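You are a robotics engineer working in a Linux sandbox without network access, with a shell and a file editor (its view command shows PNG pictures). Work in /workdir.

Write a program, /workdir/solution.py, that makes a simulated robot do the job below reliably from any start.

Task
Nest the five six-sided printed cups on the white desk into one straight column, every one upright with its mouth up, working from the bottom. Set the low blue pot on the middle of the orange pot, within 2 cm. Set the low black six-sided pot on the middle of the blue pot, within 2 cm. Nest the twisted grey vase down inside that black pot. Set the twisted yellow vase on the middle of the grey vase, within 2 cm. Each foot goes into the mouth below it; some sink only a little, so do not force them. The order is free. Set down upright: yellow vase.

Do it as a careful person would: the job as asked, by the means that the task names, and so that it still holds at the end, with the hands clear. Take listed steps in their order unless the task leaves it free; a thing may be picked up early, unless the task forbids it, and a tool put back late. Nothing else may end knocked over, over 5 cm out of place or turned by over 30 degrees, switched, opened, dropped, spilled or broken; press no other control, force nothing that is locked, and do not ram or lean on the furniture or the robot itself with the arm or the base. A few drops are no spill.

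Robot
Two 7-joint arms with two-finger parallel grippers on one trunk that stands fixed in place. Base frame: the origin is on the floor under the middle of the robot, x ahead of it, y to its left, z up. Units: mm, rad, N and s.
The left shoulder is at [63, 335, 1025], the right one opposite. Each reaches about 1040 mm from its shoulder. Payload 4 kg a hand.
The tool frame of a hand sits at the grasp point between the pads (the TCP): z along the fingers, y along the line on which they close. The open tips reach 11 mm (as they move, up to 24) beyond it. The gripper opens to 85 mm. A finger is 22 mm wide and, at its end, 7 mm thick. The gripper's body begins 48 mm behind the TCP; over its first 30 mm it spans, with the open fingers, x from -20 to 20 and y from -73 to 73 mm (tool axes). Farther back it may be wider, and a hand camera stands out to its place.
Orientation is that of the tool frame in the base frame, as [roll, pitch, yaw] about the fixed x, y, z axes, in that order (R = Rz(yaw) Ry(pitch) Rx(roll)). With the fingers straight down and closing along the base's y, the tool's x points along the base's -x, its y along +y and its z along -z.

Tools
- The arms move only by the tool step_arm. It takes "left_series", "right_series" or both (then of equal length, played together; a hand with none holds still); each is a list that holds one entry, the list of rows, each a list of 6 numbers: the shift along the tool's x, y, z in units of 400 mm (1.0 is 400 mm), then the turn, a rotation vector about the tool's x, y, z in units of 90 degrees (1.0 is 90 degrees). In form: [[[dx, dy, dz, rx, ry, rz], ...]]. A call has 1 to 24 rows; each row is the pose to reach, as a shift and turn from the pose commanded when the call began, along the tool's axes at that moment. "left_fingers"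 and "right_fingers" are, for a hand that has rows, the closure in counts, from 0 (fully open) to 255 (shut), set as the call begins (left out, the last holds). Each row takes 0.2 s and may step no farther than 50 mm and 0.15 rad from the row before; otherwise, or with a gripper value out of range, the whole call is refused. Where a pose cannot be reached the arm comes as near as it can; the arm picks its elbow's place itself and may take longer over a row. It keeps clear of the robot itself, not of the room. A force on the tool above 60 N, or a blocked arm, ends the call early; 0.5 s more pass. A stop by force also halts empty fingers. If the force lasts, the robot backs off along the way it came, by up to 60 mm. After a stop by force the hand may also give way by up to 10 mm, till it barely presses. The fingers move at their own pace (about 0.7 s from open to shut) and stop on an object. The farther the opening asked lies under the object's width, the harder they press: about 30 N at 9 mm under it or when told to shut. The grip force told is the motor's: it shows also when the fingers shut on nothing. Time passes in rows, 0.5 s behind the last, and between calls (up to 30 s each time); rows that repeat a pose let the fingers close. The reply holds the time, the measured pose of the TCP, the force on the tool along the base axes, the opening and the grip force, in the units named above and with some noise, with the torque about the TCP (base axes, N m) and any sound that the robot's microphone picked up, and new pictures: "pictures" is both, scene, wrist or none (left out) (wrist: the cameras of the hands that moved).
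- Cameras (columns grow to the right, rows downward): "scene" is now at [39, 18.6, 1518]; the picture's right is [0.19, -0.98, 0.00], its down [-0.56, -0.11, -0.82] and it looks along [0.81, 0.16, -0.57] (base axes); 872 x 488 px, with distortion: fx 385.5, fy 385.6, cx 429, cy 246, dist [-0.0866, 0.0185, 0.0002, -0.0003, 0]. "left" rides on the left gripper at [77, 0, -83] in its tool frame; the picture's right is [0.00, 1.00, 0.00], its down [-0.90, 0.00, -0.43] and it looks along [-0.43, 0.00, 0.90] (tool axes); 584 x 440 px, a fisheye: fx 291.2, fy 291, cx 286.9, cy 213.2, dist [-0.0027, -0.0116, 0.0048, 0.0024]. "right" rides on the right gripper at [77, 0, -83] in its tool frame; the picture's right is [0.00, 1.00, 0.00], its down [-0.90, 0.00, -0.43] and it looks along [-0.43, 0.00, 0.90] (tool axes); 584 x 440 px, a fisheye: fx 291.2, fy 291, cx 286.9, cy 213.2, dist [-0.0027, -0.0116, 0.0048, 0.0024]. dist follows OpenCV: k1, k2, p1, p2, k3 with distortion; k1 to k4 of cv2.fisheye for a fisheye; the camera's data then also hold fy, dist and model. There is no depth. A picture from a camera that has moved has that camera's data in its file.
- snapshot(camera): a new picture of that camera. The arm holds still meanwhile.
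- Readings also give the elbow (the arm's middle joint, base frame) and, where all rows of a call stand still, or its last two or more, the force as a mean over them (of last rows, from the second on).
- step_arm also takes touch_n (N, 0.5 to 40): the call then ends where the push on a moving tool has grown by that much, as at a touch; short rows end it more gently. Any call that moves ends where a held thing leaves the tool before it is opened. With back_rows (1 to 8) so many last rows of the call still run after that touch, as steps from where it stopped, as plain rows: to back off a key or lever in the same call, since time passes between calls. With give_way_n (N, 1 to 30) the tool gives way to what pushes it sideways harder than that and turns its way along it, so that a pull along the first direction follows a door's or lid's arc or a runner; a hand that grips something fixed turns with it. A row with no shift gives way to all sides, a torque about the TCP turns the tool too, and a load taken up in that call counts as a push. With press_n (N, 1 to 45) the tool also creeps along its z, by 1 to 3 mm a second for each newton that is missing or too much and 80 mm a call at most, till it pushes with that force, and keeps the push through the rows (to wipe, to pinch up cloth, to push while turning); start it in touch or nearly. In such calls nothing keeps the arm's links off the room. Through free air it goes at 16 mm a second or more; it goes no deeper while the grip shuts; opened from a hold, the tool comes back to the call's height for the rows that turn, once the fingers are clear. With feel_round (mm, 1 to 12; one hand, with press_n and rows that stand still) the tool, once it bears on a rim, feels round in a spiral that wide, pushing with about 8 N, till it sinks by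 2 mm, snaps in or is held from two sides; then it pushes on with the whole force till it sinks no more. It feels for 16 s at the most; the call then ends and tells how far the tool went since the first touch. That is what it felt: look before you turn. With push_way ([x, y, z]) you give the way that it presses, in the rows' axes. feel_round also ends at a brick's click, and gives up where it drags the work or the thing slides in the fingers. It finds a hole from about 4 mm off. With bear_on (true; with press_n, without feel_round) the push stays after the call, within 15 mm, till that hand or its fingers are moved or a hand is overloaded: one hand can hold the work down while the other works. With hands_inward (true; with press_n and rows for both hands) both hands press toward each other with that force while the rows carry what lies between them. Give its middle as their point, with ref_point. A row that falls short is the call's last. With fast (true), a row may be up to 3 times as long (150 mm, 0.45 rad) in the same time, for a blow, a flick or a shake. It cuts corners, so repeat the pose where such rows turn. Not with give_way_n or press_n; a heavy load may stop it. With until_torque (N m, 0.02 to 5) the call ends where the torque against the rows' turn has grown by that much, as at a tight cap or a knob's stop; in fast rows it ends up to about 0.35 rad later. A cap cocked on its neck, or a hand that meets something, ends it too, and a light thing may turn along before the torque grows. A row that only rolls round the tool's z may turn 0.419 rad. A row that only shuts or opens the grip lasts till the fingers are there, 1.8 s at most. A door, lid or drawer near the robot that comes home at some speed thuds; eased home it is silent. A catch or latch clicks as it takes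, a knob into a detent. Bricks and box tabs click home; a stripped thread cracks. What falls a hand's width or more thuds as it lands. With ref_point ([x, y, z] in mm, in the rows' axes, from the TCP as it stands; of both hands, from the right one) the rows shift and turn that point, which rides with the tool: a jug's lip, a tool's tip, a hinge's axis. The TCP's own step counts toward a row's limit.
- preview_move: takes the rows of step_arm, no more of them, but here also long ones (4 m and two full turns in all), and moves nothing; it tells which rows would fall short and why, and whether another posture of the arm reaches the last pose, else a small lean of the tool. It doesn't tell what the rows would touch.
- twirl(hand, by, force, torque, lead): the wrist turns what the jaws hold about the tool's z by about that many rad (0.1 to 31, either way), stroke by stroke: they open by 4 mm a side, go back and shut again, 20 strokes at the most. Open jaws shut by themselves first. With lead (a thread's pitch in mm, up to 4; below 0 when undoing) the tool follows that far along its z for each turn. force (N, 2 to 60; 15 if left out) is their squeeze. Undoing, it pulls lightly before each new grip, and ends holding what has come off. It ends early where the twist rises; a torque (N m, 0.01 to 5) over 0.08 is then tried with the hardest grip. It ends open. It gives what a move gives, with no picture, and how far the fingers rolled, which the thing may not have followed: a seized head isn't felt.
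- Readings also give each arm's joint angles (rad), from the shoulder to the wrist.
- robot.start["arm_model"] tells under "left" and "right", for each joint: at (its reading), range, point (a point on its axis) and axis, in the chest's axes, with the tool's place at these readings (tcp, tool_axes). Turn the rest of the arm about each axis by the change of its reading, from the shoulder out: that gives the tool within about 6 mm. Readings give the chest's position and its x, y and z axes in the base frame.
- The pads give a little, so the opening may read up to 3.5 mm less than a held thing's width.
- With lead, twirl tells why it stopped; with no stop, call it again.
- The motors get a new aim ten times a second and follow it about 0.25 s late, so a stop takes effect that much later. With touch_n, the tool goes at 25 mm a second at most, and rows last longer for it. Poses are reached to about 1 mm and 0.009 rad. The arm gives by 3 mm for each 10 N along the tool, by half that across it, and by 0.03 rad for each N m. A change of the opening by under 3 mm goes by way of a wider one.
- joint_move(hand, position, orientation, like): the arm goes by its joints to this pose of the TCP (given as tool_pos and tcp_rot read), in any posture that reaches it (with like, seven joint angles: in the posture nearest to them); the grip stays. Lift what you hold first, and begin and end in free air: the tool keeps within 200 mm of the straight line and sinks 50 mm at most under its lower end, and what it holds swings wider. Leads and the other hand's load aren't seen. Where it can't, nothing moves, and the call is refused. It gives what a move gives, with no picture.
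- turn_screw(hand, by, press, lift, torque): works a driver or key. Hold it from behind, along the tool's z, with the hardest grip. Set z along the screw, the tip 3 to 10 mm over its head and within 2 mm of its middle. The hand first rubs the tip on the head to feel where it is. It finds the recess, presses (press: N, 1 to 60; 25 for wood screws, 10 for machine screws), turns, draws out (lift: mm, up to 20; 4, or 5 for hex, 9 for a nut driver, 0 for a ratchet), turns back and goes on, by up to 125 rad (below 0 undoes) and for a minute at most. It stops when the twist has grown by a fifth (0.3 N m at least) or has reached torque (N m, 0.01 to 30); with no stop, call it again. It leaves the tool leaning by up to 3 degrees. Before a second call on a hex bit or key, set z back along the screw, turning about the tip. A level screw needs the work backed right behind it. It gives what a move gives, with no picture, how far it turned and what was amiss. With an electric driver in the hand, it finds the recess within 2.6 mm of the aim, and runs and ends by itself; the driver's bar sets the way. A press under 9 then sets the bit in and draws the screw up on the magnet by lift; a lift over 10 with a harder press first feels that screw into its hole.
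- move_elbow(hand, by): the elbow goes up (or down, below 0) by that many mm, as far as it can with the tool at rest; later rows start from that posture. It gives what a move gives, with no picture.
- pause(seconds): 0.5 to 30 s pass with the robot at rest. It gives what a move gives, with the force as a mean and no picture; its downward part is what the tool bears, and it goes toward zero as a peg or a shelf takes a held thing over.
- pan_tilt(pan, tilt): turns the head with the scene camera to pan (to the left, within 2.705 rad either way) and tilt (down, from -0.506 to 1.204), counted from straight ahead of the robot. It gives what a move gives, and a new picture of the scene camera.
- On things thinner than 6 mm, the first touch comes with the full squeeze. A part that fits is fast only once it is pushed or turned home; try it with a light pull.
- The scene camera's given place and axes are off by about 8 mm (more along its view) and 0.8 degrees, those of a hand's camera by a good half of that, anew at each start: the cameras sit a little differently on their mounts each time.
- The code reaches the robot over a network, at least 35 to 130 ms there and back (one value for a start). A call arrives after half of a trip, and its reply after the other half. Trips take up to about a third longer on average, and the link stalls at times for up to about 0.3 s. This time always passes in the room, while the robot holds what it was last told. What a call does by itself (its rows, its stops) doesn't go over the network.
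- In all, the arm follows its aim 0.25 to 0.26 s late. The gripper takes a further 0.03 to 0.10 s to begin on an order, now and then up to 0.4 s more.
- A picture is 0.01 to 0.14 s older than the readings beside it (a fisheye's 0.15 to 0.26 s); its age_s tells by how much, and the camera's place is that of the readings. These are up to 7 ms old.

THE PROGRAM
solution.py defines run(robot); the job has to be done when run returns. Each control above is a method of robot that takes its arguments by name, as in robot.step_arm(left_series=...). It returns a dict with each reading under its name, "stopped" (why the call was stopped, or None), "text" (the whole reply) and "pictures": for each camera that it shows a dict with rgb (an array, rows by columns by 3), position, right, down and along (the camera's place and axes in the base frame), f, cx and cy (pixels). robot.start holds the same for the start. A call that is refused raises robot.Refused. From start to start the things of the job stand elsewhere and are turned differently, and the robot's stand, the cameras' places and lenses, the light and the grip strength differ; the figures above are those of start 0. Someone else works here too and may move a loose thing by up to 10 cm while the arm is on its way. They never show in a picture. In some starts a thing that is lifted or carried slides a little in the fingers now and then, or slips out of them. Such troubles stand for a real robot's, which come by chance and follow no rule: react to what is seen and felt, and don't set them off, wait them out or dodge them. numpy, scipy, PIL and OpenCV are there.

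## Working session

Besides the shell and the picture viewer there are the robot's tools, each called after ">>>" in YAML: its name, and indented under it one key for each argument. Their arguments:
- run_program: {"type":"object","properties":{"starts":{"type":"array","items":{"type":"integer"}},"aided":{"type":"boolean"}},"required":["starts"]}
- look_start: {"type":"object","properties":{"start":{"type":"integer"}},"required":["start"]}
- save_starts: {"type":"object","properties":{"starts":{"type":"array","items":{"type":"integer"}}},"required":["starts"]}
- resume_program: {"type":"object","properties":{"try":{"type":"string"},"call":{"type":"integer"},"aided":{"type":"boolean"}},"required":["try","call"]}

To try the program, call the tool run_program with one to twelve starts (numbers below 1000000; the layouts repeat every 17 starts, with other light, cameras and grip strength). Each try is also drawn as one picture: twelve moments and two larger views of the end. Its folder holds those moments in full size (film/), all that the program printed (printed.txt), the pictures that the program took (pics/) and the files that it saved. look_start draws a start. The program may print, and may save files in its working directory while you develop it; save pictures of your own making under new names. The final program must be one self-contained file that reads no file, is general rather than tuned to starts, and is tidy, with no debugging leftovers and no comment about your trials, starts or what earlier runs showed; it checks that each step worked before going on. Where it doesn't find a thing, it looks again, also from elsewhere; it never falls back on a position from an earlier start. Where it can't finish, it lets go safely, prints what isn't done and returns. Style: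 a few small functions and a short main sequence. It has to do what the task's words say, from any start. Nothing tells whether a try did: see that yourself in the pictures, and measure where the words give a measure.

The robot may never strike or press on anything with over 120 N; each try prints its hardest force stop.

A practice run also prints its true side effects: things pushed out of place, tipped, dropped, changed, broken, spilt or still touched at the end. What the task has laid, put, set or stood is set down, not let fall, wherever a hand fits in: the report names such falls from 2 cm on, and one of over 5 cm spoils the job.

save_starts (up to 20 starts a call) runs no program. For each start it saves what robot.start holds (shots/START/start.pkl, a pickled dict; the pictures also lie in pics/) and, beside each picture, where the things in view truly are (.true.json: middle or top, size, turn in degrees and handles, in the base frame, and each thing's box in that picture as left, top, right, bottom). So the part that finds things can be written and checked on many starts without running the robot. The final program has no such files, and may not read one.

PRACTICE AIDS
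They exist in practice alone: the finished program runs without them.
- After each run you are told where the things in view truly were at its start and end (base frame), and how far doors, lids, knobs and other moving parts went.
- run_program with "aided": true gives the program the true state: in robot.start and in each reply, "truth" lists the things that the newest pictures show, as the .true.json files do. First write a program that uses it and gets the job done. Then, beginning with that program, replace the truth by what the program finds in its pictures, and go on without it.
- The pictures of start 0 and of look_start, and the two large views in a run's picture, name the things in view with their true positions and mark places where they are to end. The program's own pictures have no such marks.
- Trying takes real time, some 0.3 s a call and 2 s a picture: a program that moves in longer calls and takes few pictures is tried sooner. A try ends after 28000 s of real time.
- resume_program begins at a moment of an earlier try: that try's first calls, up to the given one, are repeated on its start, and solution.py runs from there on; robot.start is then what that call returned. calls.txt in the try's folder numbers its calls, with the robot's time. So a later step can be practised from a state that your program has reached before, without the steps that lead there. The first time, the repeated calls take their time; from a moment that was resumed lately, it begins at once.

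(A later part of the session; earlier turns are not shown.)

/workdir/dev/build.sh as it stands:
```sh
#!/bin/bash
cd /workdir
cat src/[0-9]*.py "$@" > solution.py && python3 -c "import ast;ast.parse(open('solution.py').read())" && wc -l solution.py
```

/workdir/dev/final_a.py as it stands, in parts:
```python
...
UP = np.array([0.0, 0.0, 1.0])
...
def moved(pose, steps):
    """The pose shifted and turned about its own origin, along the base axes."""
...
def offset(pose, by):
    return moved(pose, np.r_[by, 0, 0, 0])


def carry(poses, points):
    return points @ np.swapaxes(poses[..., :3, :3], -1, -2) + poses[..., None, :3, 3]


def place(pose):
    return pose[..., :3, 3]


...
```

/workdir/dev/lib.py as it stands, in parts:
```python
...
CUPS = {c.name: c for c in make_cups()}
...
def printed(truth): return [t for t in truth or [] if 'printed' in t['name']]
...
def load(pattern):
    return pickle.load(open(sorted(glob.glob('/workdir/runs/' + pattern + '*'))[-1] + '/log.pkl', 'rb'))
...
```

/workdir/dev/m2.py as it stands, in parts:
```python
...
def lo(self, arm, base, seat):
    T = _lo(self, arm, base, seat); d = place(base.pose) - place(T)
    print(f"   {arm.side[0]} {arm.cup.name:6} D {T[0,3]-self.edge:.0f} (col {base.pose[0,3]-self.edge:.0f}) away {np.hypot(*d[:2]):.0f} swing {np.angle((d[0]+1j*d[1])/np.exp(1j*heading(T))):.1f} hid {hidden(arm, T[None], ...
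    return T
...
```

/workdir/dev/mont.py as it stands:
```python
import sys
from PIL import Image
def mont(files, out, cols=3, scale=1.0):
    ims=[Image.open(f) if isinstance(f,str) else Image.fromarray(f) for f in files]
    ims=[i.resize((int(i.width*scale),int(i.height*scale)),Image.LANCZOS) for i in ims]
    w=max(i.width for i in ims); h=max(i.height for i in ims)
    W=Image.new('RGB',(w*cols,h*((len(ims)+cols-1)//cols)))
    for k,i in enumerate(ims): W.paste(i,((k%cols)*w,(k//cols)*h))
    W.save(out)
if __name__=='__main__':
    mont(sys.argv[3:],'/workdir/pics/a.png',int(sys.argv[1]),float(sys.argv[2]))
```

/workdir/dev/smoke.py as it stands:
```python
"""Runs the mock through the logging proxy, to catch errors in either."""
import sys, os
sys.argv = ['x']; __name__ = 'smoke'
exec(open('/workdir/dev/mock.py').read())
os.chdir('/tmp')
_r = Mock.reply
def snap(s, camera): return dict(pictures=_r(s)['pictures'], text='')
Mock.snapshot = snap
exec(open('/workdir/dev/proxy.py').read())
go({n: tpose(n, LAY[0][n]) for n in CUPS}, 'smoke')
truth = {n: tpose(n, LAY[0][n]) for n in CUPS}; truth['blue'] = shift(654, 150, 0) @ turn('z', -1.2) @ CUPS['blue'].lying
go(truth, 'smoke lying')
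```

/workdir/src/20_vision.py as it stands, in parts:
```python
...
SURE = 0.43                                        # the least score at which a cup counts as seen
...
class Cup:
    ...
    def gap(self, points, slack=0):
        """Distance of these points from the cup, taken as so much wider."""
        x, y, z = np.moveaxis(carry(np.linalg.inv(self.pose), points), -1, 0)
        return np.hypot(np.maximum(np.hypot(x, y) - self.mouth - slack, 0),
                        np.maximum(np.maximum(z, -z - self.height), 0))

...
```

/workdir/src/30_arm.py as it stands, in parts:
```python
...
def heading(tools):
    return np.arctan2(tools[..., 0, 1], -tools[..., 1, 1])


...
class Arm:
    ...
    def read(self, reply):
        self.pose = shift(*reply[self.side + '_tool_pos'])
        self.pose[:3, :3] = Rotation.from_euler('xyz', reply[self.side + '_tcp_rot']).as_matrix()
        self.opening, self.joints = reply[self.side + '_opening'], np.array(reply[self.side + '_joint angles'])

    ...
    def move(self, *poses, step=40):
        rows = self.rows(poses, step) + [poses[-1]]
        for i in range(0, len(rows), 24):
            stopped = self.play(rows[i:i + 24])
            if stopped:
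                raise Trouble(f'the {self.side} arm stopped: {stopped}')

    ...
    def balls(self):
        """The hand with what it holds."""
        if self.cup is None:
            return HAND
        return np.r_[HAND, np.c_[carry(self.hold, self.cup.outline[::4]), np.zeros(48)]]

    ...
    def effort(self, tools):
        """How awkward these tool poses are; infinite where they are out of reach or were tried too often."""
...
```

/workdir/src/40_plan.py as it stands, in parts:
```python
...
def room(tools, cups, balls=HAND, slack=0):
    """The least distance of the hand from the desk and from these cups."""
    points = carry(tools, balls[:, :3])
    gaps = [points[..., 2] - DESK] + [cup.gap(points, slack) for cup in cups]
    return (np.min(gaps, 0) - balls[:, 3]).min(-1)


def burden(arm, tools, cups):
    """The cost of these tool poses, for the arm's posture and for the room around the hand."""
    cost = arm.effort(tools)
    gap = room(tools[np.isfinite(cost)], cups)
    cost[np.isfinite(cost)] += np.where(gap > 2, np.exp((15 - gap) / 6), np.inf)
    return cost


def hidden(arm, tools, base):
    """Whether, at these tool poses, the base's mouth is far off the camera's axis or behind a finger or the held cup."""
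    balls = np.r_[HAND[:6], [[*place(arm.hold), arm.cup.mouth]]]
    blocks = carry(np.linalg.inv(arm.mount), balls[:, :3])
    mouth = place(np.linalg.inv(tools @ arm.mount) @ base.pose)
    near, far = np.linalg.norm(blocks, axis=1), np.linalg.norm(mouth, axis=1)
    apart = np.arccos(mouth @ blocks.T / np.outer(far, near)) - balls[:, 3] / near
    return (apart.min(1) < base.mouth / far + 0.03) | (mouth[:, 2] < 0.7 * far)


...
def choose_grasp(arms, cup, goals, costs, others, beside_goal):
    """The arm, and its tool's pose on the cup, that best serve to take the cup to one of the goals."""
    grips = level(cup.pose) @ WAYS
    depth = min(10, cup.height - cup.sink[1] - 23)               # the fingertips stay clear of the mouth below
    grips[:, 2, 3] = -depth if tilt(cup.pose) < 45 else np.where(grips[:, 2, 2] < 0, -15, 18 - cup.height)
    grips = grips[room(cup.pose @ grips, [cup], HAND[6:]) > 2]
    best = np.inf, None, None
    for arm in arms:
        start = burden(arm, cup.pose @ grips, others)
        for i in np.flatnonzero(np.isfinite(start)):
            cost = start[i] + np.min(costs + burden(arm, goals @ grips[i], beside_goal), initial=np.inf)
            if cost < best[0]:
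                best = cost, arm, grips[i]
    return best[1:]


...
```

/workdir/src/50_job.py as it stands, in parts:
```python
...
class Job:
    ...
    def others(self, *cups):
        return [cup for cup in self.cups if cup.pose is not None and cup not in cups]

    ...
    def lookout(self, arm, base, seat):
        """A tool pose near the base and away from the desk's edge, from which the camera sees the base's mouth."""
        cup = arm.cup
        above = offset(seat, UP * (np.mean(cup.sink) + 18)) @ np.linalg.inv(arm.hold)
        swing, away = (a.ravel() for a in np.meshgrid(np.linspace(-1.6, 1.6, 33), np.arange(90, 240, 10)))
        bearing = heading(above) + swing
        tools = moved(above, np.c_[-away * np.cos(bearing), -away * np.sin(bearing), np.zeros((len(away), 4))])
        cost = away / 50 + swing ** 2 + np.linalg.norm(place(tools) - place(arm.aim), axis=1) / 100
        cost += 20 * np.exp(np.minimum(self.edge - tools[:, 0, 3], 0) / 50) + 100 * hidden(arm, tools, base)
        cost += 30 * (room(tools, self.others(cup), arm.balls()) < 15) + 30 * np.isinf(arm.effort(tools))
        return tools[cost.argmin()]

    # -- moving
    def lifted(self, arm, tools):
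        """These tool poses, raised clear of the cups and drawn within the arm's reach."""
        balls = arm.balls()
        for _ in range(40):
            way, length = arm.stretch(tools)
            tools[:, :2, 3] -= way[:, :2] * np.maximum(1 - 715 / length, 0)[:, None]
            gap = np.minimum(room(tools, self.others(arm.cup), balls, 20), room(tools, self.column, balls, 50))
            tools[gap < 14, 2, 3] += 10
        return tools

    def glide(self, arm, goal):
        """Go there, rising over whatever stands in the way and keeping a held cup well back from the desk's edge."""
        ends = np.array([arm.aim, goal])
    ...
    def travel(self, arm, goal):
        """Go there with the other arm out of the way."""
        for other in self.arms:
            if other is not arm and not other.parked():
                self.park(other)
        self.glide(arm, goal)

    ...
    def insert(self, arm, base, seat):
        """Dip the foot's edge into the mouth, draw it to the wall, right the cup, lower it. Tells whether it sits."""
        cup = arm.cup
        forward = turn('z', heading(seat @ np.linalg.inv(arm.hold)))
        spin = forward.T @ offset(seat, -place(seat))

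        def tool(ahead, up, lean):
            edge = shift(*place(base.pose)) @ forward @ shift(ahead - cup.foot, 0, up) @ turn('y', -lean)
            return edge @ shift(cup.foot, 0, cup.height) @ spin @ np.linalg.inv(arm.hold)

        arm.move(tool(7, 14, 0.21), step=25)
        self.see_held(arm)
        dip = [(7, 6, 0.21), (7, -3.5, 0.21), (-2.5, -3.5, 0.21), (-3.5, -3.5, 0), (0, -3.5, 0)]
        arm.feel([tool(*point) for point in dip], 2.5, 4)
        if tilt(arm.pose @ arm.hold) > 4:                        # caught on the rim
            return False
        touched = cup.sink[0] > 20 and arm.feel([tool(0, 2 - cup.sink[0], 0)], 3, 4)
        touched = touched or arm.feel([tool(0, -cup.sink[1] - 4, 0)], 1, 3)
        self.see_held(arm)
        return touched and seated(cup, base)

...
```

View /workdir/pics/top2.png

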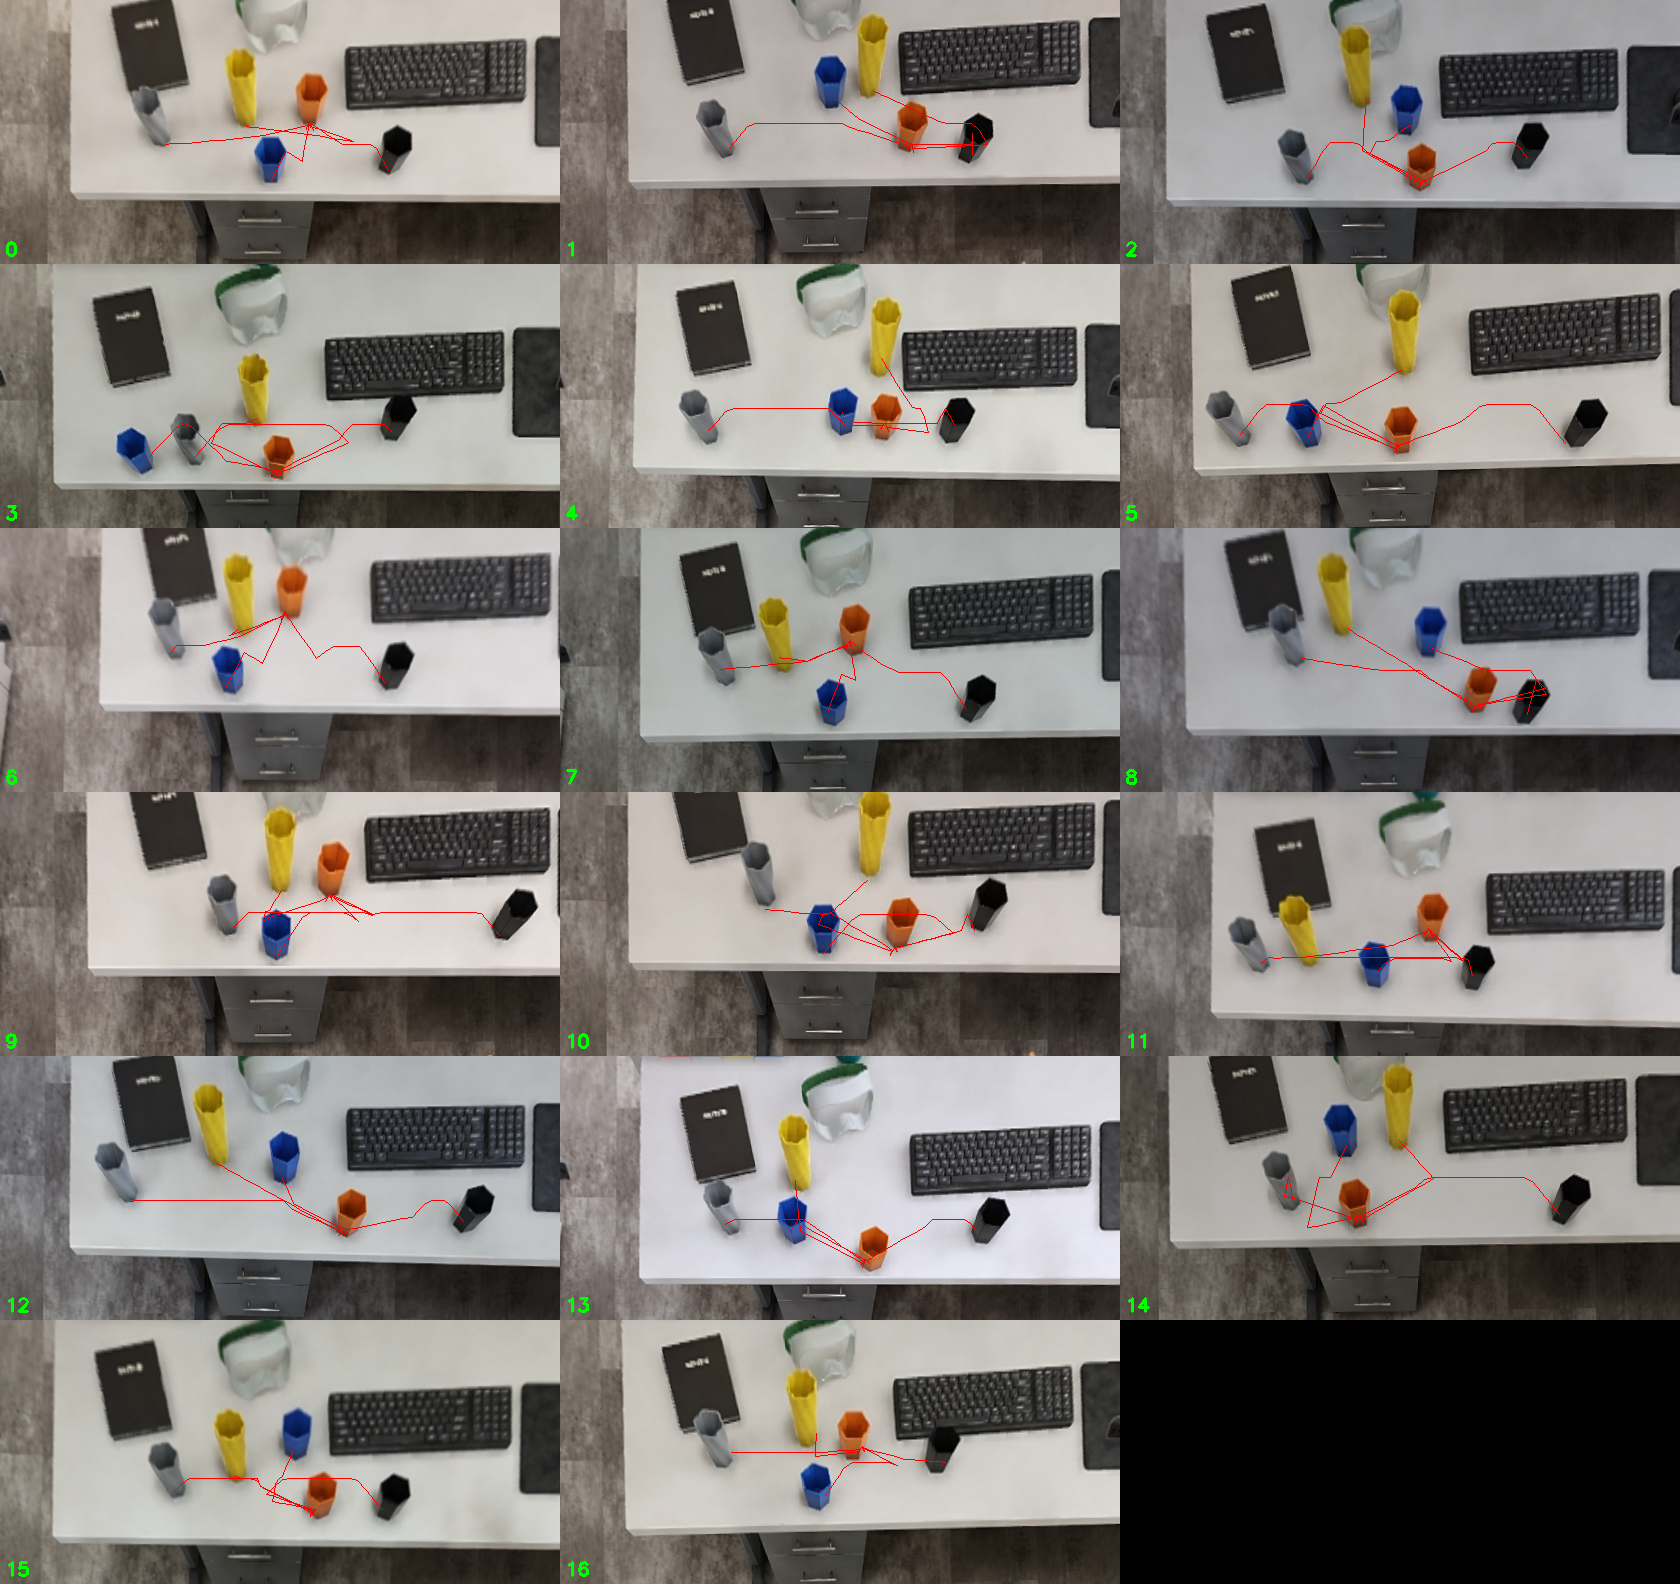

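```bash
cd /workdir && cat dev/x4.py; cat dev/x3.py; python3 dev/ev.py 021 insert,trouble 2>&1 | cut -c1-150 | head -90
```

```text
# scenario: the first insertion of each cup aims at a wrong place
_bring0 = Job.bring
_SEEN = {}
def _bring(job, arm, base):
    seat = _bring0(job, arm, base)
    if arm.cup.name not in _SEEN:
        import random
        rng = random.SystemRandom()
        a, r = rng.uniform(0, 6.28), rng.choice([6, 10, 20, 40, 85])
        d = r * np.array([np.cos(a), np.sin(a), 0])
        _SEEN[arm.cup.name] = 1
        note('WRONG', arm.cup.name, d.round(), 'heading', heading(arm.pose).round(2))
        for c in job.column: c.pose = offset(c.pose, d)
        seat = offset(seat, d)
    return seat
Job.bring = _bring

# scenario: lay two cups down first, then do the job
import random
_survey0 = Job.survey
_DONE = []
def _survey(job):
    _survey0(job)
    if _DONE: return
    _DONE.append(1)
    rng = random.SystemRandom()
    for cup in rng.sample(job.cups[1:], 2):
        try:
            spots = grid(shift(760, -80, DESK + 30), (100, 380), 20)
            gaps = np.min([o.gap(place(spots)) for o in job.others(cup)], 0)
            spots = spots[(job.desk_share(spots, 60) > 0.97) & (gaps > 75)]
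            for _ in range(30):
                s = spots[rng.randrange(len(spots))]; h = rng.uniform(-np.pi, np.pi)
                goals = np.array([shift(*s[:2, 3], 0) @ turn('z', h) @ cup.lying @ turn('z', a) @ level(cup.pose).T for a in np.radians(range(0, 360, 10))])
                arm, grip = choose_grasp(job.arms, cup, goals, 0, job.others(cup), job.others(cup))
                if arm: break
            note('LAY', cup.name, s[:2, 3], round(np.degrees(h)))
            job.pick(arm, cup, grip)
            job.set_down(arm, goals, 0)
        except Trouble as t: pass
        job.clear_hands()
    _survey0(job)
    for c in job.cups:
        if tilt(c.pose) > 30: c.lost = True
Job.survey = _survey
== /workdir/runs/021_start251 185 calls
58 124.5 INSERT blue rel45 left sunk 9.6 off [-0.   0.6] F[0.3, -0.2, 0.6] touch
107 218.9 INSERT black rel46 right sunk 9.2 off [ 0.7 -0.1] F[-0.1, -0.6, 1.3] touch
155 311.1 INSERT grey rel46 right sunk 53.1 off [-0.3  1.1] F[-0.2, -0.9, 0.9] touch
178 349.2 INSERT yellow rel45 left sunk 14.6 off [0.4 0. ] F[-0.3, 0.7, -0.5] touch
== /workdir/runs/021_start252 198 calls
33 78.6 trouble the left arm stopped: stopped in row 10 (left hand): the held thing left the tool; the commanded pose is now the measured one
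78 173.8 INSERT blue rel15 right sunk 8.8 off [1.3 0.4] F[-0.3, -0.4, 0.7] touch
101 214.3 INSERT black rel45 right sunk 10.1 off [-0.3 -0.5] F[0.7, 0.8, 1.1] touch
121 250.4 trouble the grey cup has slipped out
167 349.4 INSERT grey rel47 left sunk 51.3 off [-0.4  0.3] F[0.5, -0.2, -0.4] touch
191 397.5 INSERT yellow rel15 right sunk 13.9 off [-0.2 -0.7] F[0.0, -0.5, -0.7] touch
== /workdir/runs/021_start253 159 calls
32 72.3 trouble the left arm finds no place to set the blue cup down
58 125.7 INSERT blue rel15 left sunk 9.3 off [-1.3  1.8] F[0.1, -0.2, 0.4] touch
105 222.6 INSERT black rel15 right sunk 9.3 off [-0.2 -0.6] F[0.0, 0.1, 1.1] touch
129 262.6 INSERT grey rel45 left sunk 52.0 off [-0.3 -0.4] F[-0.7, -0.1, 1.3] touch
152 302.1 INSERT yellow rel45 left sunk 14.7 off [-0.2  0.4] F[-0.4, -0.5, 0.5] touch
== /workdir/runs/021_start254 186 calls
84 191.2 INSERT blue rel45 left sunk 9.8 off [ 0.  -0.8] F[0.3, 0.1, 1.4] touch
108 237.8 INSERT black rel45 right sunk 8.9 off [ 0.4 -0.2] F[0.3, -0.8, 0.8] touch
156 333.8 INSERT grey rel15 right sunk 52.7 off [0.5 0.2] F[0.4, -0.7, 0.7] touch
179 375.1 INSERT yellow rel15 left sunk 14.9 off [-0.8  0.1] F[0.0, -0.3, 0.5] touch
== /workdir/runs/021_start255 198 calls
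59 130.3 INSERT blue rel45 right sunk 9.1 off [-0.1 -0.3] F[-0.9, 0.0, 0.0] touch
106 218.3 INSERT black rel15 right sunk 10.3 off [1.3 0.7] F[-0.7, 0.3, 1.1] touch
117 234.9 trouble the grey cup has moved
139 275.9 INSERT grey rel15 left sunk 52.5 off [-0.4  0. ] F[0.3, -0.4, 0.0] touch
186 368.8 INSERT yellow rel15 right sunk 15.3 off [ 0.3 -0.2] F[0.5, 0.3, 1.2] touch
== /workdir/runs/021_start256 186 calls
84 198.3 INSERT blue rel15 right sunk 9.4 off [ 0.4 -0.7] F[0.2, -0.7, 0.4] touch
132 286.4 INSERT black rel15 right sunk 10.3 off [0.7 0.8] F[-0.1, 0.7, 0.9] touch
156 328.4 INSERT grey rel45 left sunk 51.6 off [0.5 0.7] F[-0.6, 0.1, -0.5] touch
179 371.1 INSERT yellow rel45 right sunk 15.6 off [-1.1 -0.1] F[0.2, -0.3, -0.9] touch
```

```bash
cd /workdir && cat > dev/acc.py <<'EOF'
exec(open('/workdir/dev/lib.py').read())
def err(truth, cup, pose):
    mid = carry(pose, np.array([[0, 0, -cup.height / 2]]))[0]
    T = printed(truth)
    t = min(T, key=lambda t: np.linalg.norm(mid - t['centre']))
    return mid - t['centre']
rows = []
for pat in sys.argv[1:]:
  for f in sorted(glob.glob('/workdir/runs/' + pat + '*/log.pkl')):
    L = pickle.load(open(f, 'rb'))
    if 'ev' not in L: continue
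    ev = [e for e in L['ev'] if e[2] == 'spot']
    for a, b, c in zip(ev, ev[1:], ev[2:]):
        if b[3] == 'bring' and b[6] is not None and b[9] and c[3] == 'see_held' and c[6] is not None and c[0] - b[0] < 4 and b[7] > SURE and np.linalg.norm(place(b[6]) - place(b[5])) < 15:
            eb, eh = err(b[9], CUPS[b[4]], b[6]), err(c[9], CUPS[c[4]], c[6])
            V = b[8]; m = V[:3, :3].T @ (place(b[6]) - place(V))
            right = V[:2, 0] / np.linalg.norm(V[:2, 0]); fw = np.array([-right[1], right[0]])
            d = eb - eh
            rows.append((f[14:26], c[4], np.degrees(np.arccos(m[2] / np.linalg.norm(m))), d[:2] @ fw, d[:2] @ right, d[2], b[7], eb[:2] @ fw, eb[:2] @ right))
A = np.array([r[2:] for r in rows])
for lo, hi in ((0, 22), (22, 30), (30, 38), (38, 60)):
    B = A[(A[:, 0] >= lo) & (A[:, 0] < hi)]
    if len(B): print(lo, hi, len(B), 'fw/side/z rms', np.sqrt((B[:, 1:4] ** 2).mean(0)), 'max', np.abs(B[:, 1:4]).max(0), 'score', B[:, 4].min().round(2), B[:, 4].mean().round(2), 'base only', np.sqrt((B[:, 5:] ** 2).mean(0)))
pickle.dump(rows, open('/tmp/acc.pkl', 'wb'))
EOF
python3 dev/acc.py 017 018 019
```

```text
0 22 62 fw/side/z rms [2.03 2.02 0.63] max [4.7  7.4  2.44] score 0.58 0.82 base only [2.24 1.96]
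22 30 22 fw/side/z rms [2.12 2.67 0.49] max [4.55 8.05 0.95] score 0.67 0.86 base only [1.6 2.7]
```

```bash
cd /workdir && python3 - <<'EOF'
import pickle, numpy as np
R = pickle.load(open('/tmp/acc.pkl','rb'))
for r in R[:90]: print(r[0], r[1], *[f'{v:5.1f}' for v in r[2:]])
EOF
```

```text
017_start211 blue  15.4   1.3  -0.8  -0.3   0.9   0.4  -0.5
017_start211 black  15.8   1.3   1.1   0.3   0.9   0.0   0.4
017_start211 grey  12.8  -0.9  -1.6   0.2   0.7  -1.7  -1.2
017_start211 yellow   8.6   1.4  -0.7   0.3   0.7  -0.3  -1.1
017_start212 blue  23.8   3.9  -1.3   0.0   0.9   3.5  -0.8
017_start212 black  22.6   2.8  -1.0  -0.3   0.9   1.8  -0.9
017_start212 grey  15.7   1.5   0.6   0.1   0.9   0.5   0.1
017_start212 yellow  15.3   1.5   0.7  -0.1   0.8   0.5   0.2
017_start213 blue  16.7   0.7  -3.8  -0.4   0.9  -0.3  -3.8
017_start213 black  17.2   0.7  -2.6   0.3   0.9  -0.2  -2.4
017_start213 grey  12.2   1.2  -3.0  -0.2   0.7   0.2  -2.6
017_start213 yellow  24.0   0.2  -1.2  -0.3   0.7  -0.9  -1.1
017_start214 blue  27.5   4.4  -6.7  -0.2   0.9   3.7  -6.8
017_start214 black  23.6   0.0   1.0   0.0   0.8  -1.2   1.1
017_start214 grey  16.2   0.6   1.7   0.2   0.7  -0.6   1.9
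017_start214 yellow  20.3   1.3   1.8   0.1   0.7  -0.3   2.0
017_start215 blue  22.3   3.6  -1.2  -0.7   0.9   2.4  -1.3
017_start215 black  18.1   1.9  -1.7   0.1   0.9   0.9  -1.1
017_start215 grey  13.7  -0.8  -0.4   0.6   0.7  -1.2  -0.6
017_start215 yellow  11.5   0.6  -1.1   0.1   0.8  -0.5  -0.5
017_start216 blue  15.2  -4.2  -1.8   0.3   0.9  -5.8  -1.2
017_start216 black  24.9  -1.1  -4.1   0.5   0.8  -1.6  -4.2
017_start216 grey   8.8  -3.6  -1.0   0.5   0.8  -5.8  -1.0
017_start216 yellow  15.3  -2.0  -0.8   0.0   0.9  -3.6  -1.3
017_start217 blue  16.6  -4.7  -7.4   0.8   0.9  -6.3  -7.1
017_start217 black  26.8   4.5  -8.1  -0.5   0.9   3.0  -7.9
017_start217 grey  13.8  -3.2  -5.0   0.9   0.7  -5.2  -5.4
017_start217 yellow  13.8  -2.3  -2.6   0.3   0.9  -4.3  -3.6
017_start218 blue  19.8   2.1   5.3   0.3   0.8   1.3   5.0
017_start218 black  16.8  -1.1   2.4  -0.2   0.9  -1.9   2.5
017_start218 grey  14.5   1.7   3.5  -0.2   0.7   0.9   2.9
017_start218 yellow  18.7   0.4   1.5  -0.3   0.6  -1.3   1.5
018_start221 blue  15.7   2.7   1.8   0.4   0.8   2.4   2.0
018_start221 black  15.6   3.0   1.4   0.7   0.9   1.3   1.6
018_start221 grey  12.3   1.9   0.8   0.2   0.8   1.4   0.7
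018_start221 yellow   8.8   0.1  -0.7  -0.0   0.7  -1.1  -0.3
018_start223 blue  25.1   2.3  -2.7  -0.4   0.9   1.2  -2.6
018_start223 black  26.4   1.8  -2.2   0.1   0.9   0.6  -2.8
018_start223 grey  19.3  -1.6  -2.6   0.7   0.9  -2.8  -2.8
018_start223 yellow  18.1  -0.8  -2.3   0.2   0.8  -2.1  -2.2
018_start226 blue  16.7   4.4  -1.8   0.5   0.9   3.9  -1.3
018_start226 black  20.2   4.0   1.1   0.0   0.8   3.0   0.9
018_start226 grey  13.2   2.2   0.3  -0.3   0.8   1.8   0.8
018_start226 yellow  19.1   1.2   0.8   0.5   0.8  -0.4   0.6
018_start227 blue  19.6   4.0   4.5   0.5   0.8   2.3   4.7
018_start227 black  19.5   4.4   0.4   1.2   0.8   3.7   0.0
018_start227 grey  12.6   3.7  -0.6  -0.3   0.7   2.6  -0.6
018_start227 yellow  19.0   3.0  -0.6   0.3   0.6   2.5  -0.5
018_start231 blue  27.0   1.4  -0.5  -0.2   0.9   0.2  -0.9
018_start231 black  26.1   0.3  -1.2   0.2   0.9  -0.8  -1.1
018_start231 grey  16.7   1.1   1.8   1.6   0.9  -0.7   0.7
018_start231 yellow  22.0  -0.5   1.8  -0.9   0.7  -1.0   2.2
018_start232 blue  21.0   3.6   1.7   0.5   0.9   2.1   1.5
018_start232 black  22.9   2.0   1.4   0.3   0.8   0.8   1.4
018_start232 grey  13.8   1.9   0.2  -0.5   0.8   0.8   0.8
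018_start232 yellow  11.7   0.6   0.8  -0.1   0.7  -0.3   1.1
019_start222 blue  27.3   0.5   1.3   0.9   0.8  -0.4   1.3
019_start222 blue  26.8   0.1   1.3   0.9   0.8  -0.7   1.2
019_start222 black  18.9   1.3   0.6  -1.1   0.9   0.4   0.1
019_start222 black  19.4   0.5   1.7  -0.9   0.9  -0.5   0.9
019_start222 grey  17.9  -0.6   1.8   1.0   0.7  -1.6   1.3
019_start222 grey  20.9  -0.8   0.2   2.4   0.7  -1.6  -0.1
019_start222 yellow  15.0   0.5   0.7  -0.9   0.8  -0.1   0.8
019_start222 yellow  19.0   0.5   0.6  -1.3   0.9  -0.2   0.7
019_start233 blue  23.6   0.6  -0.4  -0.0   0.9  -0.8   0.4
019_start233 blue  24.3   1.0   0.6  -0.4   0.9  -0.8   0.2
019_start233 black  19.0  -1.4   0.2  -0.2   0.9  -2.2   0.5
019_start233 black  22.0  -1.6   1.9  -0.6   0.9  -3.2   1.5
019_start233 grey  14.1  -0.0  -0.2   0.8   0.8  -1.7  -0.3
019_start233 yellow  20.5  -0.0  -0.2  -0.1   0.8  -1.5   0.0
019_start233 yellow  20.3  -0.4   1.2   0.8   0.7  -2.1   0.9
019_start234 blue  19.1   1.0  -0.4  -0.5   1.0  -0.6  -0.2
019_start234 blue  16.8   0.7   0.5   0.3   1.0  -0.4   0.4
019_start234 black  25.2   0.8  -0.1  -0.1   0.9  -0.4  -0.2
019_start234 black  26.2   1.3  -0.4   0.9   0.9   0.4  -0.1
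019_start234 grey  16.8   0.2  -1.6   0.8   0.9  -1.0  -1.3
019_start234 yellow  15.1   0.8  -0.8  -0.2   0.9  -0.4  -1.0
019_start235 blue  24.2   1.0   0.6   0.3   0.9  -0.3   0.4
019_start235 blue  20.5   1.1   0.2   0.3   0.9  -0.3   0.1
019_start235 black  22.0   0.5   0.0   0.2   0.9  -0.9   0.4
019_start235 black  25.6   0.8  -0.7   0.1   0.8  -0.9  -0.7
019_start235 grey  19.4   0.4  -0.3  -0.1   0.9  -0.4  -0.3
019_start235 yellow  21.8   0.6   0.2   0.1   0.7  -1.4   0.4
019_start235 yellow  21.5  -1.2   0.3   1.0   0.7  -3.0   0.6
```

```bash
cd /workdir && python3 dev/acc.py 019 020 021; python3 dev/ev.py 019 insert,trouble,WRONG 2>&1 | cut -c1-130 | head -70
```

```text
0 22 58 fw/side/z rms [0.84 0.76 0.66] max [1.99 1.95 2.44] score 0.56 0.81 base only [1.07 0.7 ]
22 30 16 fw/side/z rms [0.76 0.86 0.58] max [1.37 1.75 1.19] score 0.69 0.88 base only [0.86 0.78]
== /workdir/runs/019_start222 143 calls
11 31.7 trouble the blue cup has moved
26 64.0 WRONG blue [ 15. -37.   0.] heading -0.57
29 72.4 INSERT blue FAILED rel45 left sunk -1.9 off [-5.6  5.9] F[0.1, -0.6, 3.2] touch
38 89.0 INSERT blue rel44 left sunk 10.3 off [0.6 0.3] F[0.1, -0.1, 2.1] touch
57 126.1 WRONG black [-20. -34.   0.] heading 0.2
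62 134.9 INSERT black FAILED rel15 right sunk 0.2 off [-2.7 -1.1] F[0.1, 0.2, 0.8] touch
71 149.2 INSERT black rel15 right sunk 9.6 off [ 0.2 -0.7] F[0.7, 0.9, -0.2] touch
89 180.1 WRONG grey [-40.   3.   0.] heading -0.52
94 189.2 INSERT grey FAILED rel15 left sunk 2.5 off [0.6 1.1] F[-1.1, 0.0, 1.0] touch
104 208.8 INSERT grey rel15 left sunk 52.8 off [-0.5 -0.5] F[0.3, 0.8, 1.4] touch
122 240.2 WRONG yellow [50. 69.  0.] heading 0.07
127 254.0 INSERT yellow FAILED rel45 right sunk 25.3 off [ 0.3 -0. ] F[-0.3, -0.2, -0.9] no touch
136 273.2 INSERT yellow rel45 right sunk 15.9 off [ 0.1 -0.2] F[0.4, 0.2, 0.3] touch
== /workdir/runs/019_start233 125 calls
19 41.7 WRONG blue [35. 19.  0.] heading -0.74
22 48.4 INSERT blue FAILED rel45 left sunk -2.2 off [-4.7  4.3] F[0.2, -0.3, 0.8] touch
31 63.0 INSERT blue rel44 left sunk 9.1 off [0.2 0.7] F[-0.6, -0.6, -0.1] touch
49 94.4 WRONG black [ 10. -39.   0.] heading 0.23
52 99.6 INSERT black FAILED rel15 right sunk -3.4 off [-4.9 -1.6] F[-0.3, -0.6, 2.6] touch
61 113.9 INSERT black rel15 right sunk 9.6 off [ 0.5 -0.4] F[-0.4, -0.3, 0.2] touch
79 143.1 WRONG grey [-5. -3.  0.] heading -0.72
85 157.1 INSERT grey rel45 left sunk 52.2 off [-0.2 -0. ] F[0.4, -0.3, 0.6] touch
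103 187.0 WRONG yellow [-20. -35.   0.] heading -0.7
108 196.5 INSERT yellow FAILED rel15 left sunk 2.1 off [ 0.4 -1.4] F[0.2, -0.9, 1.6] touch
117 213.8 INSERT yellow rel15 left sunk 18.4 off [-0.1 -0.1] F[0.6, 0.9, 0.0] touch
== /workdir/runs/019_start234 115 calls
18 36.5 WRONG blue [10.  2.  0.] heading -0.56
23 44.9 INSERT blue FAILED rel45 left sunk -0.6 off [-3.8  2.6] F[1.4, -0.7, 1.5] touch
30 56.9 INSERT blue rel45 left sunk 9.2 off [0.4 0.4] F[1.0, 0.7, 0.7] touch
49 90.4 WRONG black [-4. -4.  0.] heading 0.57
54 100.1 INSERT black FAILED rel15 right sunk 1.5 off [0.5 1.2] F[-0.7, 0.2, 1.8] touch
61 113.2 INSERT black rel15 right sunk 8.5 off [ 0.4 -0.5] F[0.4, 0.5, 0.6] touch
79 140.3 WRONG grey [-2. -6.  0.] heading -0.75
85 154.5 INSERT grey rel15 left sunk 54.3 off [ 0.5 -0. ] F[0.3, -0.5, 0.5] touch
103 183.9 WRONG yellow [4. 4. 0.] heading -0.61
108 195.2 INSERT yellow rel45 left sunk 15.1 off [-1.2 -0.6] F[-0.2, -1.0, 0.0] touch
== /workdir/runs/019_start235 128 calls
18 40.2 WRONG blue [-36. -18.   0.] heading -0.31
23 48.5 INSERT blue FAILED rel45 left sunk -0.5 off [-7.4  2.3] F[-0.1, 0.6, 0.9] touch
32 63.6 INSERT blue rel45 left sunk 9.5 off [-0.2  0.2] F[0.5, 0.4, 1.1] touch
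50 94.4 WRONG black [10. 17.  0.] heading 0.58
55 103.4 INSERT black FAILED rel15 right sunk 0.1 off [ 0.2 -0.1] F[-0.2, -0.6, 2.4] touch
64 118.3 INSERT black rel15 right sunk 10.0 off [ 0.3 -0.2] F[-0.3, 0.4, 0.9] touch
82 147.2 WRONG grey [ 9. -4.  0.] heading -0.3
88 161.1 INSERT grey rel14 left sunk 52.3 off [0.2 0. ] F[-0.2, -0.8, 0.1] touch
106 190.4 WRONG yellow [-37. -14.   0.] heading 0.45
111 199.8 INSERT yellow FAILED rel45 right sunk 1.0 off [-2.5 -0.4] F[0.1, 0.7, 1.1] touch
120 218.9 INSERT yellow rel45 right sunk 14.0 off [0.3 0. ] F[-0.1, -0.5, 0.7] touch
```

```bash
cd /workdir && python3 - <<'EOF'
from dev.sub import sub
sub('src/50_job.py', ('''        cup = arm.cup
        above = offset(seat, UP * (np.mean(cup.sink) + 18)) @ np.linalg.inv(arm.hold)
        swing, away = (a.ravel() for a in np.meshgrid(np.linspace(-1.6, 1.6, 33), np.arange(90, 240, 10)))
        bearing = heading(above) + swing
        tools = moved(above, np.c_[-away * np.cos(bearing), -away * np.sin(bearing), np.zeros((len(away), 4))])
        cost = away / 50 + swing ** 2 + np.linalg.norm(place(tools) - place(arm.aim), axis=1) / 100
        cost += 20 * np.exp(np.minimum(self.edge - tools[:, 0, 3], 0) / 50) + 100 * hidden(arm, tools, base)
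        cost += 30 * (room(tools, self.others(cup), arm.balls()) < 15) + 30 * np.isinf(arm.effort(tools))
        return tools[cost.argmin()]
''', '''        above = offset(seat, UP * (np.mean(arm.cup.sink) + 18)) @ np.linalg.inv(arm.hold)
        angles = np.linspace(-0.9, 0.9, 7)
        spin, swing, away = (a.ravel() for a in np.meshgrid(angles, angles, np.arange(90, 220, 10)))
        back = -away * np.exp(1j * (heading(above) + spin + swing))
        tools = self.lifted(arm, moved(above, np.c_[back.real, back.imag, np.zeros((len(away), 3)), spin]))
        cost = away / 50 + swing ** 2 + 2 * np.minimum(arm.effort(tools), 15) + 100 * hidden(arm, tools, base)
        cost += np.linalg.norm(place(tools) - place(arm.aim), axis=1) / 100 + (tools[:, 2, 3] - above[2, 3]) / 20
        cost += 20 * np.exp(np.minimum(self.edge - tools[:, 0, 3], 0) / 50)
        return tools[cost.argmin()]
'''), ('''        arm.move(tool(7, 14, 0.21), step=25)
''', '''        self.travel(arm, tool(7, 14, 0.21))
'''), ('''            gap = np.minimum(room(tools, self.others(arm.cup), balls, 20), room(tools, self.column, balls, 50))
            tools[gap < 14, 2, 3] += 10
        return tools
''', '''            gap = np.minimum(room(tools, self.others(arm.cup), balls, 20), room(tools, self.column, balls, 50))
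            if gap.min() > 13:
                break
            tools[gap <= 13, 2, 3] += 10
        return tools
'''))
sub('src/40_plan.py', ('''is far off the camera's axis or behind a finger or the held cup."""''', '''lies behind a finger or the held cup for the camera."""'''),
('''    return (apart.min(1) < base.mouth / far + 0.03) | (mouth[:, 2] < 0.7 * far)''', '''    return apart.min(1) < base.mouth / far + 0.03'''),
('''        start = burden(arm, cup.pose @ grips, others)
''', '''        start = burden(arm, cup.pose @ grips, others)
        crossing = 0.5 * (arm.sign * (goals[:, 1, 3] - cup.pose[1, 3]) > 30)
'''), ('''np.min(costs + burden(arm, goals @ grips[i], beside_goal), initial=np.inf)''', '''np.min(costs + crossing + burden(arm, goals @ grips[i], beside_goal), initial=np.inf)'''))
sub('dev/m2.py', ('''hid {hidden(arm, T[None], base)[0]}''', '''ef {arm.effort(T[None])[0]:.1f} up {T[2,3] - (seat @ np.linalg.inv(arm.hold))[2,3] - np.mean(arm.cup.sink) - 18:.0f}{'!!' if hidden(arm, T[None], base)[0] else ''}'''))
EOF
dev/build.sh; python3 -u dev/m2.py 2>&1 | cut -c1-330 | grep -v '^$'
```

```text
881 solution.py
   l blue   D 108 (col 214) away 120 swing -0.0 ef 0.1 up 0 off 16   r black  D 166 (col 214) away 100 swing 0.3 ef 0.3 up 0 off 17   l grey   D 192 (col 214) away 120 swing -0.6 ef 0.2 up 0 off 18   l yellow D 182 (col 214) away 120 swing -0.6 ef 0.2 up 0 off 160  OK 53 st680 0s  4
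   l blue   D 127 (col 111) away 120 swing -0.9 ef 0.2 up 0 off 26   r black  D 120 (col 111) away 110 swing 0.9 ef 0.5 up 0 off 26   l grey   D 144 (col 111) away 130 swing -0.9 ef 0.4 up -0 off 25   l yellow D 146 (col 111) away 160 swing -0.9 ef 0.5 up 0 off 261  OK 53 st670 0s  4
   l blue   D 123 (col 65) away 110 swing -0.9 ef 0.6 up 0 off 26   r black  D 116 (col 65) away 120 swing 0.9 ef 0.7 up 0 off 28   l grey   D 118 (col 65) away 100 swing -0.9 ef 0.7 up 0 off 21   l yellow D 109 (col 65) away 130 swing -0.9 ef 0.4 up 0 off 232  OK 53 st650 0s  4
   l blue   D 89 (col 46) away 120 swing -0.9 ef 0.5 up 0 off 31   r black  D 116 (col 46) away 160 swing 0.9 ef 0.6 up 0 off 36   l grey   D 113 (col 46) away 130 swing -0.9 ef 0.8 up 0 off 29   l yellow D 106 (col 46) away 110 swing -0.9 ef 0.9 up 0 off 233  OK 53 st661 0s  4
   l blue   D 151 (col 125) away 110 swing -0.9 ef 0.2 up 0 off 26   r black  D 123 (col 125) away 110 swing 0.9 ef 0.2 up 0 off 26   l grey   D 149 (col 125) away 100 swing -0.9 ef 0.3 up 0 off 21   r yellow D 152 (col 125) away 100 swing 0.9 ef 0.6 up 0 off 194  OK 53 st691 0s  4
   l blue   D 117 (col 58) away 130 swing -0.9 ef 0.7 up 0 off 30   r black  D 109 (col 58) away 150 swing 0.9 ef 0.5 up 0 off 34   l grey   D 114 (col 58) away 100 swing -0.9 ef 0.9 up 0 off 21   l yellow D 107 (col 58) away 130 swing -0.9 ef 0.6 up 0 off 235  OK 53 st652 0s  4
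   r blue   D 117 (col 245) away 140 swing -0.9 ef 0.3 up 0 off 28   r black  D 170 (col 245) away 140 swing 0.6 ef 0.3 up 0 off 21   l grey   D 205 (col 245) away 140 swing -0.6 ef 0.4 up 0 off 18   l yellow D 173 (col 245) away 150 swing -0.6 ef 0.3 up 0 off 186  OK 53 st687 0s  4
   l blue   D 134 (col 238) away 120 swing -0.0 ef 0.1 up 0 off 16   r black  D 164 (col 238) away 100 swing 0.3 ef 0.0 up 0 off 17   l grey   D 186 (col 238) away 120 swing -0.6 ef 0.1 up 0 off 18   l yellow D 177 (col 238) away 120 swing -0.6 ef 0.1 up 0 off 167  OK 53 st677 0s  4
   l blue   D 143 (col 76) away 120 swing -0.9 ef 0.6 up 0 off 26   r black  D 101 (col 76) away 110 swing 0.9 ef 0.7 up 0 off 26   l grey   D 93 (col 76) away 100 swing -0.9 ef 0.1 up 0 off 21   l yellow D 124 (col 76) away 130 swing -0.9 ef 0.4 up 0 off 238  OK 53 st670 0s  4
   r blue   D 112 (col 207) away 100 swing -0.3 ef 0.1 up 0 off 17   r black  D 188 (col 207) away 120 swing 0.9 ef 0.2 up 0 off 26   r grey   D 127 (col 207) away 130 swing -0.9 ef 0.3 up 0 off 25   l yellow D 174 (col 207) away 180 swing -0.6 ef 0.8 up 0 off 199  OK 53 st657 0s  4
   l blue   D 107 (col 77) away 110 swing -0.9 ef 0.2 up 0 off 26   r black  D 104 (col 77) away 110 swing 0.9 ef 0.6 up 0 off 26   l grey   D 112 (col 77) away 130 swing -0.9 ef 0.5 up -0 off 26   l yellow D 152 (col 77) away 160 swing -0.9 ef 1.2 up 0 off 2610  OK 53 st683 0s  4
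   l blue   D 167 (col 234) away 100 swing -0.3 ef 0.0 up 0 off 17   r black  D 159 (col 234) away 100 swing 0.3 ef 0.0 up 0 off 17   l grey   D 192 (col 234) away 100 swing -0.6 ef 0.0 up 0 off 17   l yellow D 208 (col 234) away 120 swing -0.6 ef 0.2 up 0 off 1611  OK 53 st673 0s  4
   l blue   D 127 (col 90) away 110 swing -0.9 ef 0.2 up 0 off 26   r black  D 109 (col 90) away 110 swing 0.9 ef 0.6 up 0 off 26   l grey   D 124 (col 90) away 100 swing -0.9 ef 0.3 up 0 off 21   l yellow D 144 (col 90) away 130 swing -0.9 ef 0.5 up 0 off 2312  OK 53 st660 0s  4
   l blue   D 121 (col 60) away 130 swing -0.9 ef 0.5 up 0 off 30   r black  D 118 (col 60) away 120 swing 0.9 ef 0.8 up 0 off 28   l grey   D 128 (col 60) away 110 swing -0.9 ef 0.7 up -0 off 23   l yellow D 124 (col 60) away 100 swing -0.9 ef 0.9 up 0 off 1913  OK 53 st667 0s  4
   l blue   D 133 (col 64) away 130 swing -0.9 ef 1.3 up 20 off 26   r black  D 100 (col 64) away 140 swing 0.9 ef 0.3 up 0 off 32   l grey   D 90 (col 64) away 100 swing -0.9 ef 0.5 up -0 off 21   r yellow D 105 (col 64) away 160 swing 0.9 ef 0.5 up 0 off 2614  OK 53 st654 0s  4
   l blue   D 153 (col 84) away 110 swing -0.9 ef 0.8 up 0 off 26   r black  D 112 (col 84) away 90 swing 0.9 ef 0.6 up 0 off 23   l grey   D 121 (col 84) away 100 swing -0.9 ef 0.3 up 0 off 21   l yellow D 113 (col 84) away 100 swing -0.9 ef 0.2 up 0 off 1915  OK 53 st634 0s  4
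   r blue   D 136 (col 200) away 100 swing 0.3 ef 0.1 up 0 off 17   r black  D 180 (col 200) away 110 swing 0.9 ef 0.1 up 0 off 26   l grey   D 162 (col 200) away 120 swing -0.6 ef 0.1 up 0 off 18   l yellow D 187 (col 200) away 120 swing -0.6 ef 0.3 up 0 off 1616  OK 53 st662 0s  4
```

```bash
cd /workdir && python3 - <<'EOF'
from dev.sub import sub
sub('src/50_job.py', ('''            if gap.min() > 13:
                break
            tools[gap <= 13, 2, 3] += 10
''', '''            tools[gap < 13, 2, 3] += 10
'''))
EOF
dev/build.sh && python3 dev/smoke.py && python3 dev/mock.py plain 17 | cut -c1-60 | grep -c OK; python3 dev/mock.py lying 24 | cut -c1-200; python3 dev/mock.py up 8 | cut -c1-200; dev/build.sh dev/proxy.py; awk 'length > 120' solution.py | head -5
```

```text
879 solution.py
smoke  OK 53 st680 2s  4
smoke lying  OK 69 st700 2s l:blu t81 L-6>t0 L75 5
17
0 blue [654. 150.] h-68  OK 69 st701 2s l:blu t81 L-6>t0 L75 5
1 black [ 686. -416.] h91  OK 73 st671 2s r:bla t81 L-6>t0 L75 5
2 grey [ 638. -170.] h-5  OK 66 st712 2s r:gre t84 L-9>t0 L75 5
3 yellow [618. 117.] h15  OK 66 st721 2s l:yel t86 L-11>t0 L75 5
4 blue [664.  25.] h41  OK 66 st720 2s l:blu t81 L-6>t0 L75 5
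5 black [ 603. -115.] h122  OK 67 st648 2s r:bla t81 L-6>t0 L75 5
6 grey [ 895. -122.] h-103 not done: the grey cup is not in the column;not done: the yellow cup is not in the column;the grey cup is out of reach FAIL 97 st665 4s  2
7 yellow [817. 208.] h-126  OK 69 st712 2s l:yel t86 L61>t0 L-25 5
8 blue [ 615. -436.] h62  OK 73 st669 2s r:blu t81 L-6>t0 L75 5
9 black [ 816. -252.] h97  OK 83 st725 3s r:bla t81 L4>t81 L4 r:bla t81 L-6>t0 L75 6
10 grey [ 621. -230.] h69  OK 77 st671 2s r:gre t84 L51>t84 L51 r:gre t84 L-9>t0 L75 6
11 yellow [ 672. -319.] h-86  OK 76 st673 2s r:yel t86 L-11>t0 L75 5
12 blue [ 612. -315.] h179  OK 74 st696 2s l:blu t81 L76>t0 L-5 5
13 black [ 626. -173.] h89  OK 76 st673 3s r:bla t81 L44>t81 L44 r:bla t81 L-6>t0 L75 6
14 grey [741. -15.] h126  OK 76 st735 2s l:gre t84 L9>t84 L9 r:gre t84 L-9>t0 L75 6
15 yellow [638.  26.] h37  OK 66 st720 2s l:yel t86 L-11>t0 L75 5
16 blue [629. 176.] h14  OK 69 st682 2s l:blu t81 L-6>t0 L75 5
17 black [ 631. -231.] h63  OK 69 st680 2s r:bla t81 L-6>t0 L75 5
18 grey [604.  46.] h-124  OK 66 st671 2s l:gre t84 L-9>t0 L75 5
19 yellow [680.  88.] h62  OK 66 st719 2s l:yel t86 L-11>t0 L75 5
20 blue [ 592. -217.] h-41  OK 73 st673 2s r:blu t81 L-6>t0 L75 5
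21 black [ 663. -238.] h-36  OK 73 st693 2s r:bla t81 L-6>t0 L75 5
22 grey [ 685. -244.] h-48  OK 73 st715 2s r:gre t84 L-9>t0 L75 5
23 yellow [ 854. -240.] h-155  OK 73 st684 2s r:yel t86 L71>t0 L-15 5
0 blue [654. 150.] h-68  OK 79 st700 3s l:blu t180 L-25>t81 L74 l:blu t81 L-6>t0 L75 6
1 black [ 686. -416.] h91  OK 84 st705 3s r:bla t180 L-25>t81 L74 r:bla t81 L-6>t0 L75 6
2 grey [ 638. -170.] h-5  OK 77 st686 2s r:gre t180 L-25>t84 L71 r:gre t84 L-9>t0 L75 6
3 yellow [618. 117.] h15  OK 77 st729 3s l:yel t180 L-25>t86 L69 l:yel t86 L-11>t0 L75 6
4 blue [664.  25.] h41  OK 76 st692 3s l:blu t180 L75>t81 L-24 l:blu t81 L-6>t0 L75 6
5 black [ 603. -115.] h122  OK 76 st715 3s r:bla t180 L-25>t81 L74 r:bla t81 L-6>t0 L75 6
6 grey [ 895. -122.] h-103  OK 76 st689 2s r:gre t180 L75>t84 L-21 r:gre t84 L69>t0 L-15 6
7 yellow [817. 208.] h-126  OK 79 st712 2s l:yel t180 L75>t86 L-19 l:yel t86 L-11>t0 L75 6
935 solution.py
            s.log.append(dict(call=name, kw=kw, reply=r, fn=[f for f in (sys._getframe(i).f_code.co_name for i in range(1, 4))]))
    finally: note('spot', sys._getframe(1).f_code.co_name, cup.name, before, None if LAST[0][0] is None else LAST[0][0].copy(), LAST[0][1], view.pose, PROXY.truth)
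_wrap(Job, 'insert', lambda j, r, arm, base, seat: note('insert', arm.cup.name + ('' if r else ' FAILED') + ' rel%.0f' % (np.degrees(np.arctan2(*(np.linalg.inv(base.pose) @ arm.pose @ arm.hold)[1::-1, 0])) % 60), arm.side, arm.pose @ arm.hold, base.pose.copy(), arm.cup.height, PROXY.last[arm.side + '_force'], PROXY.last['stopped']))
```

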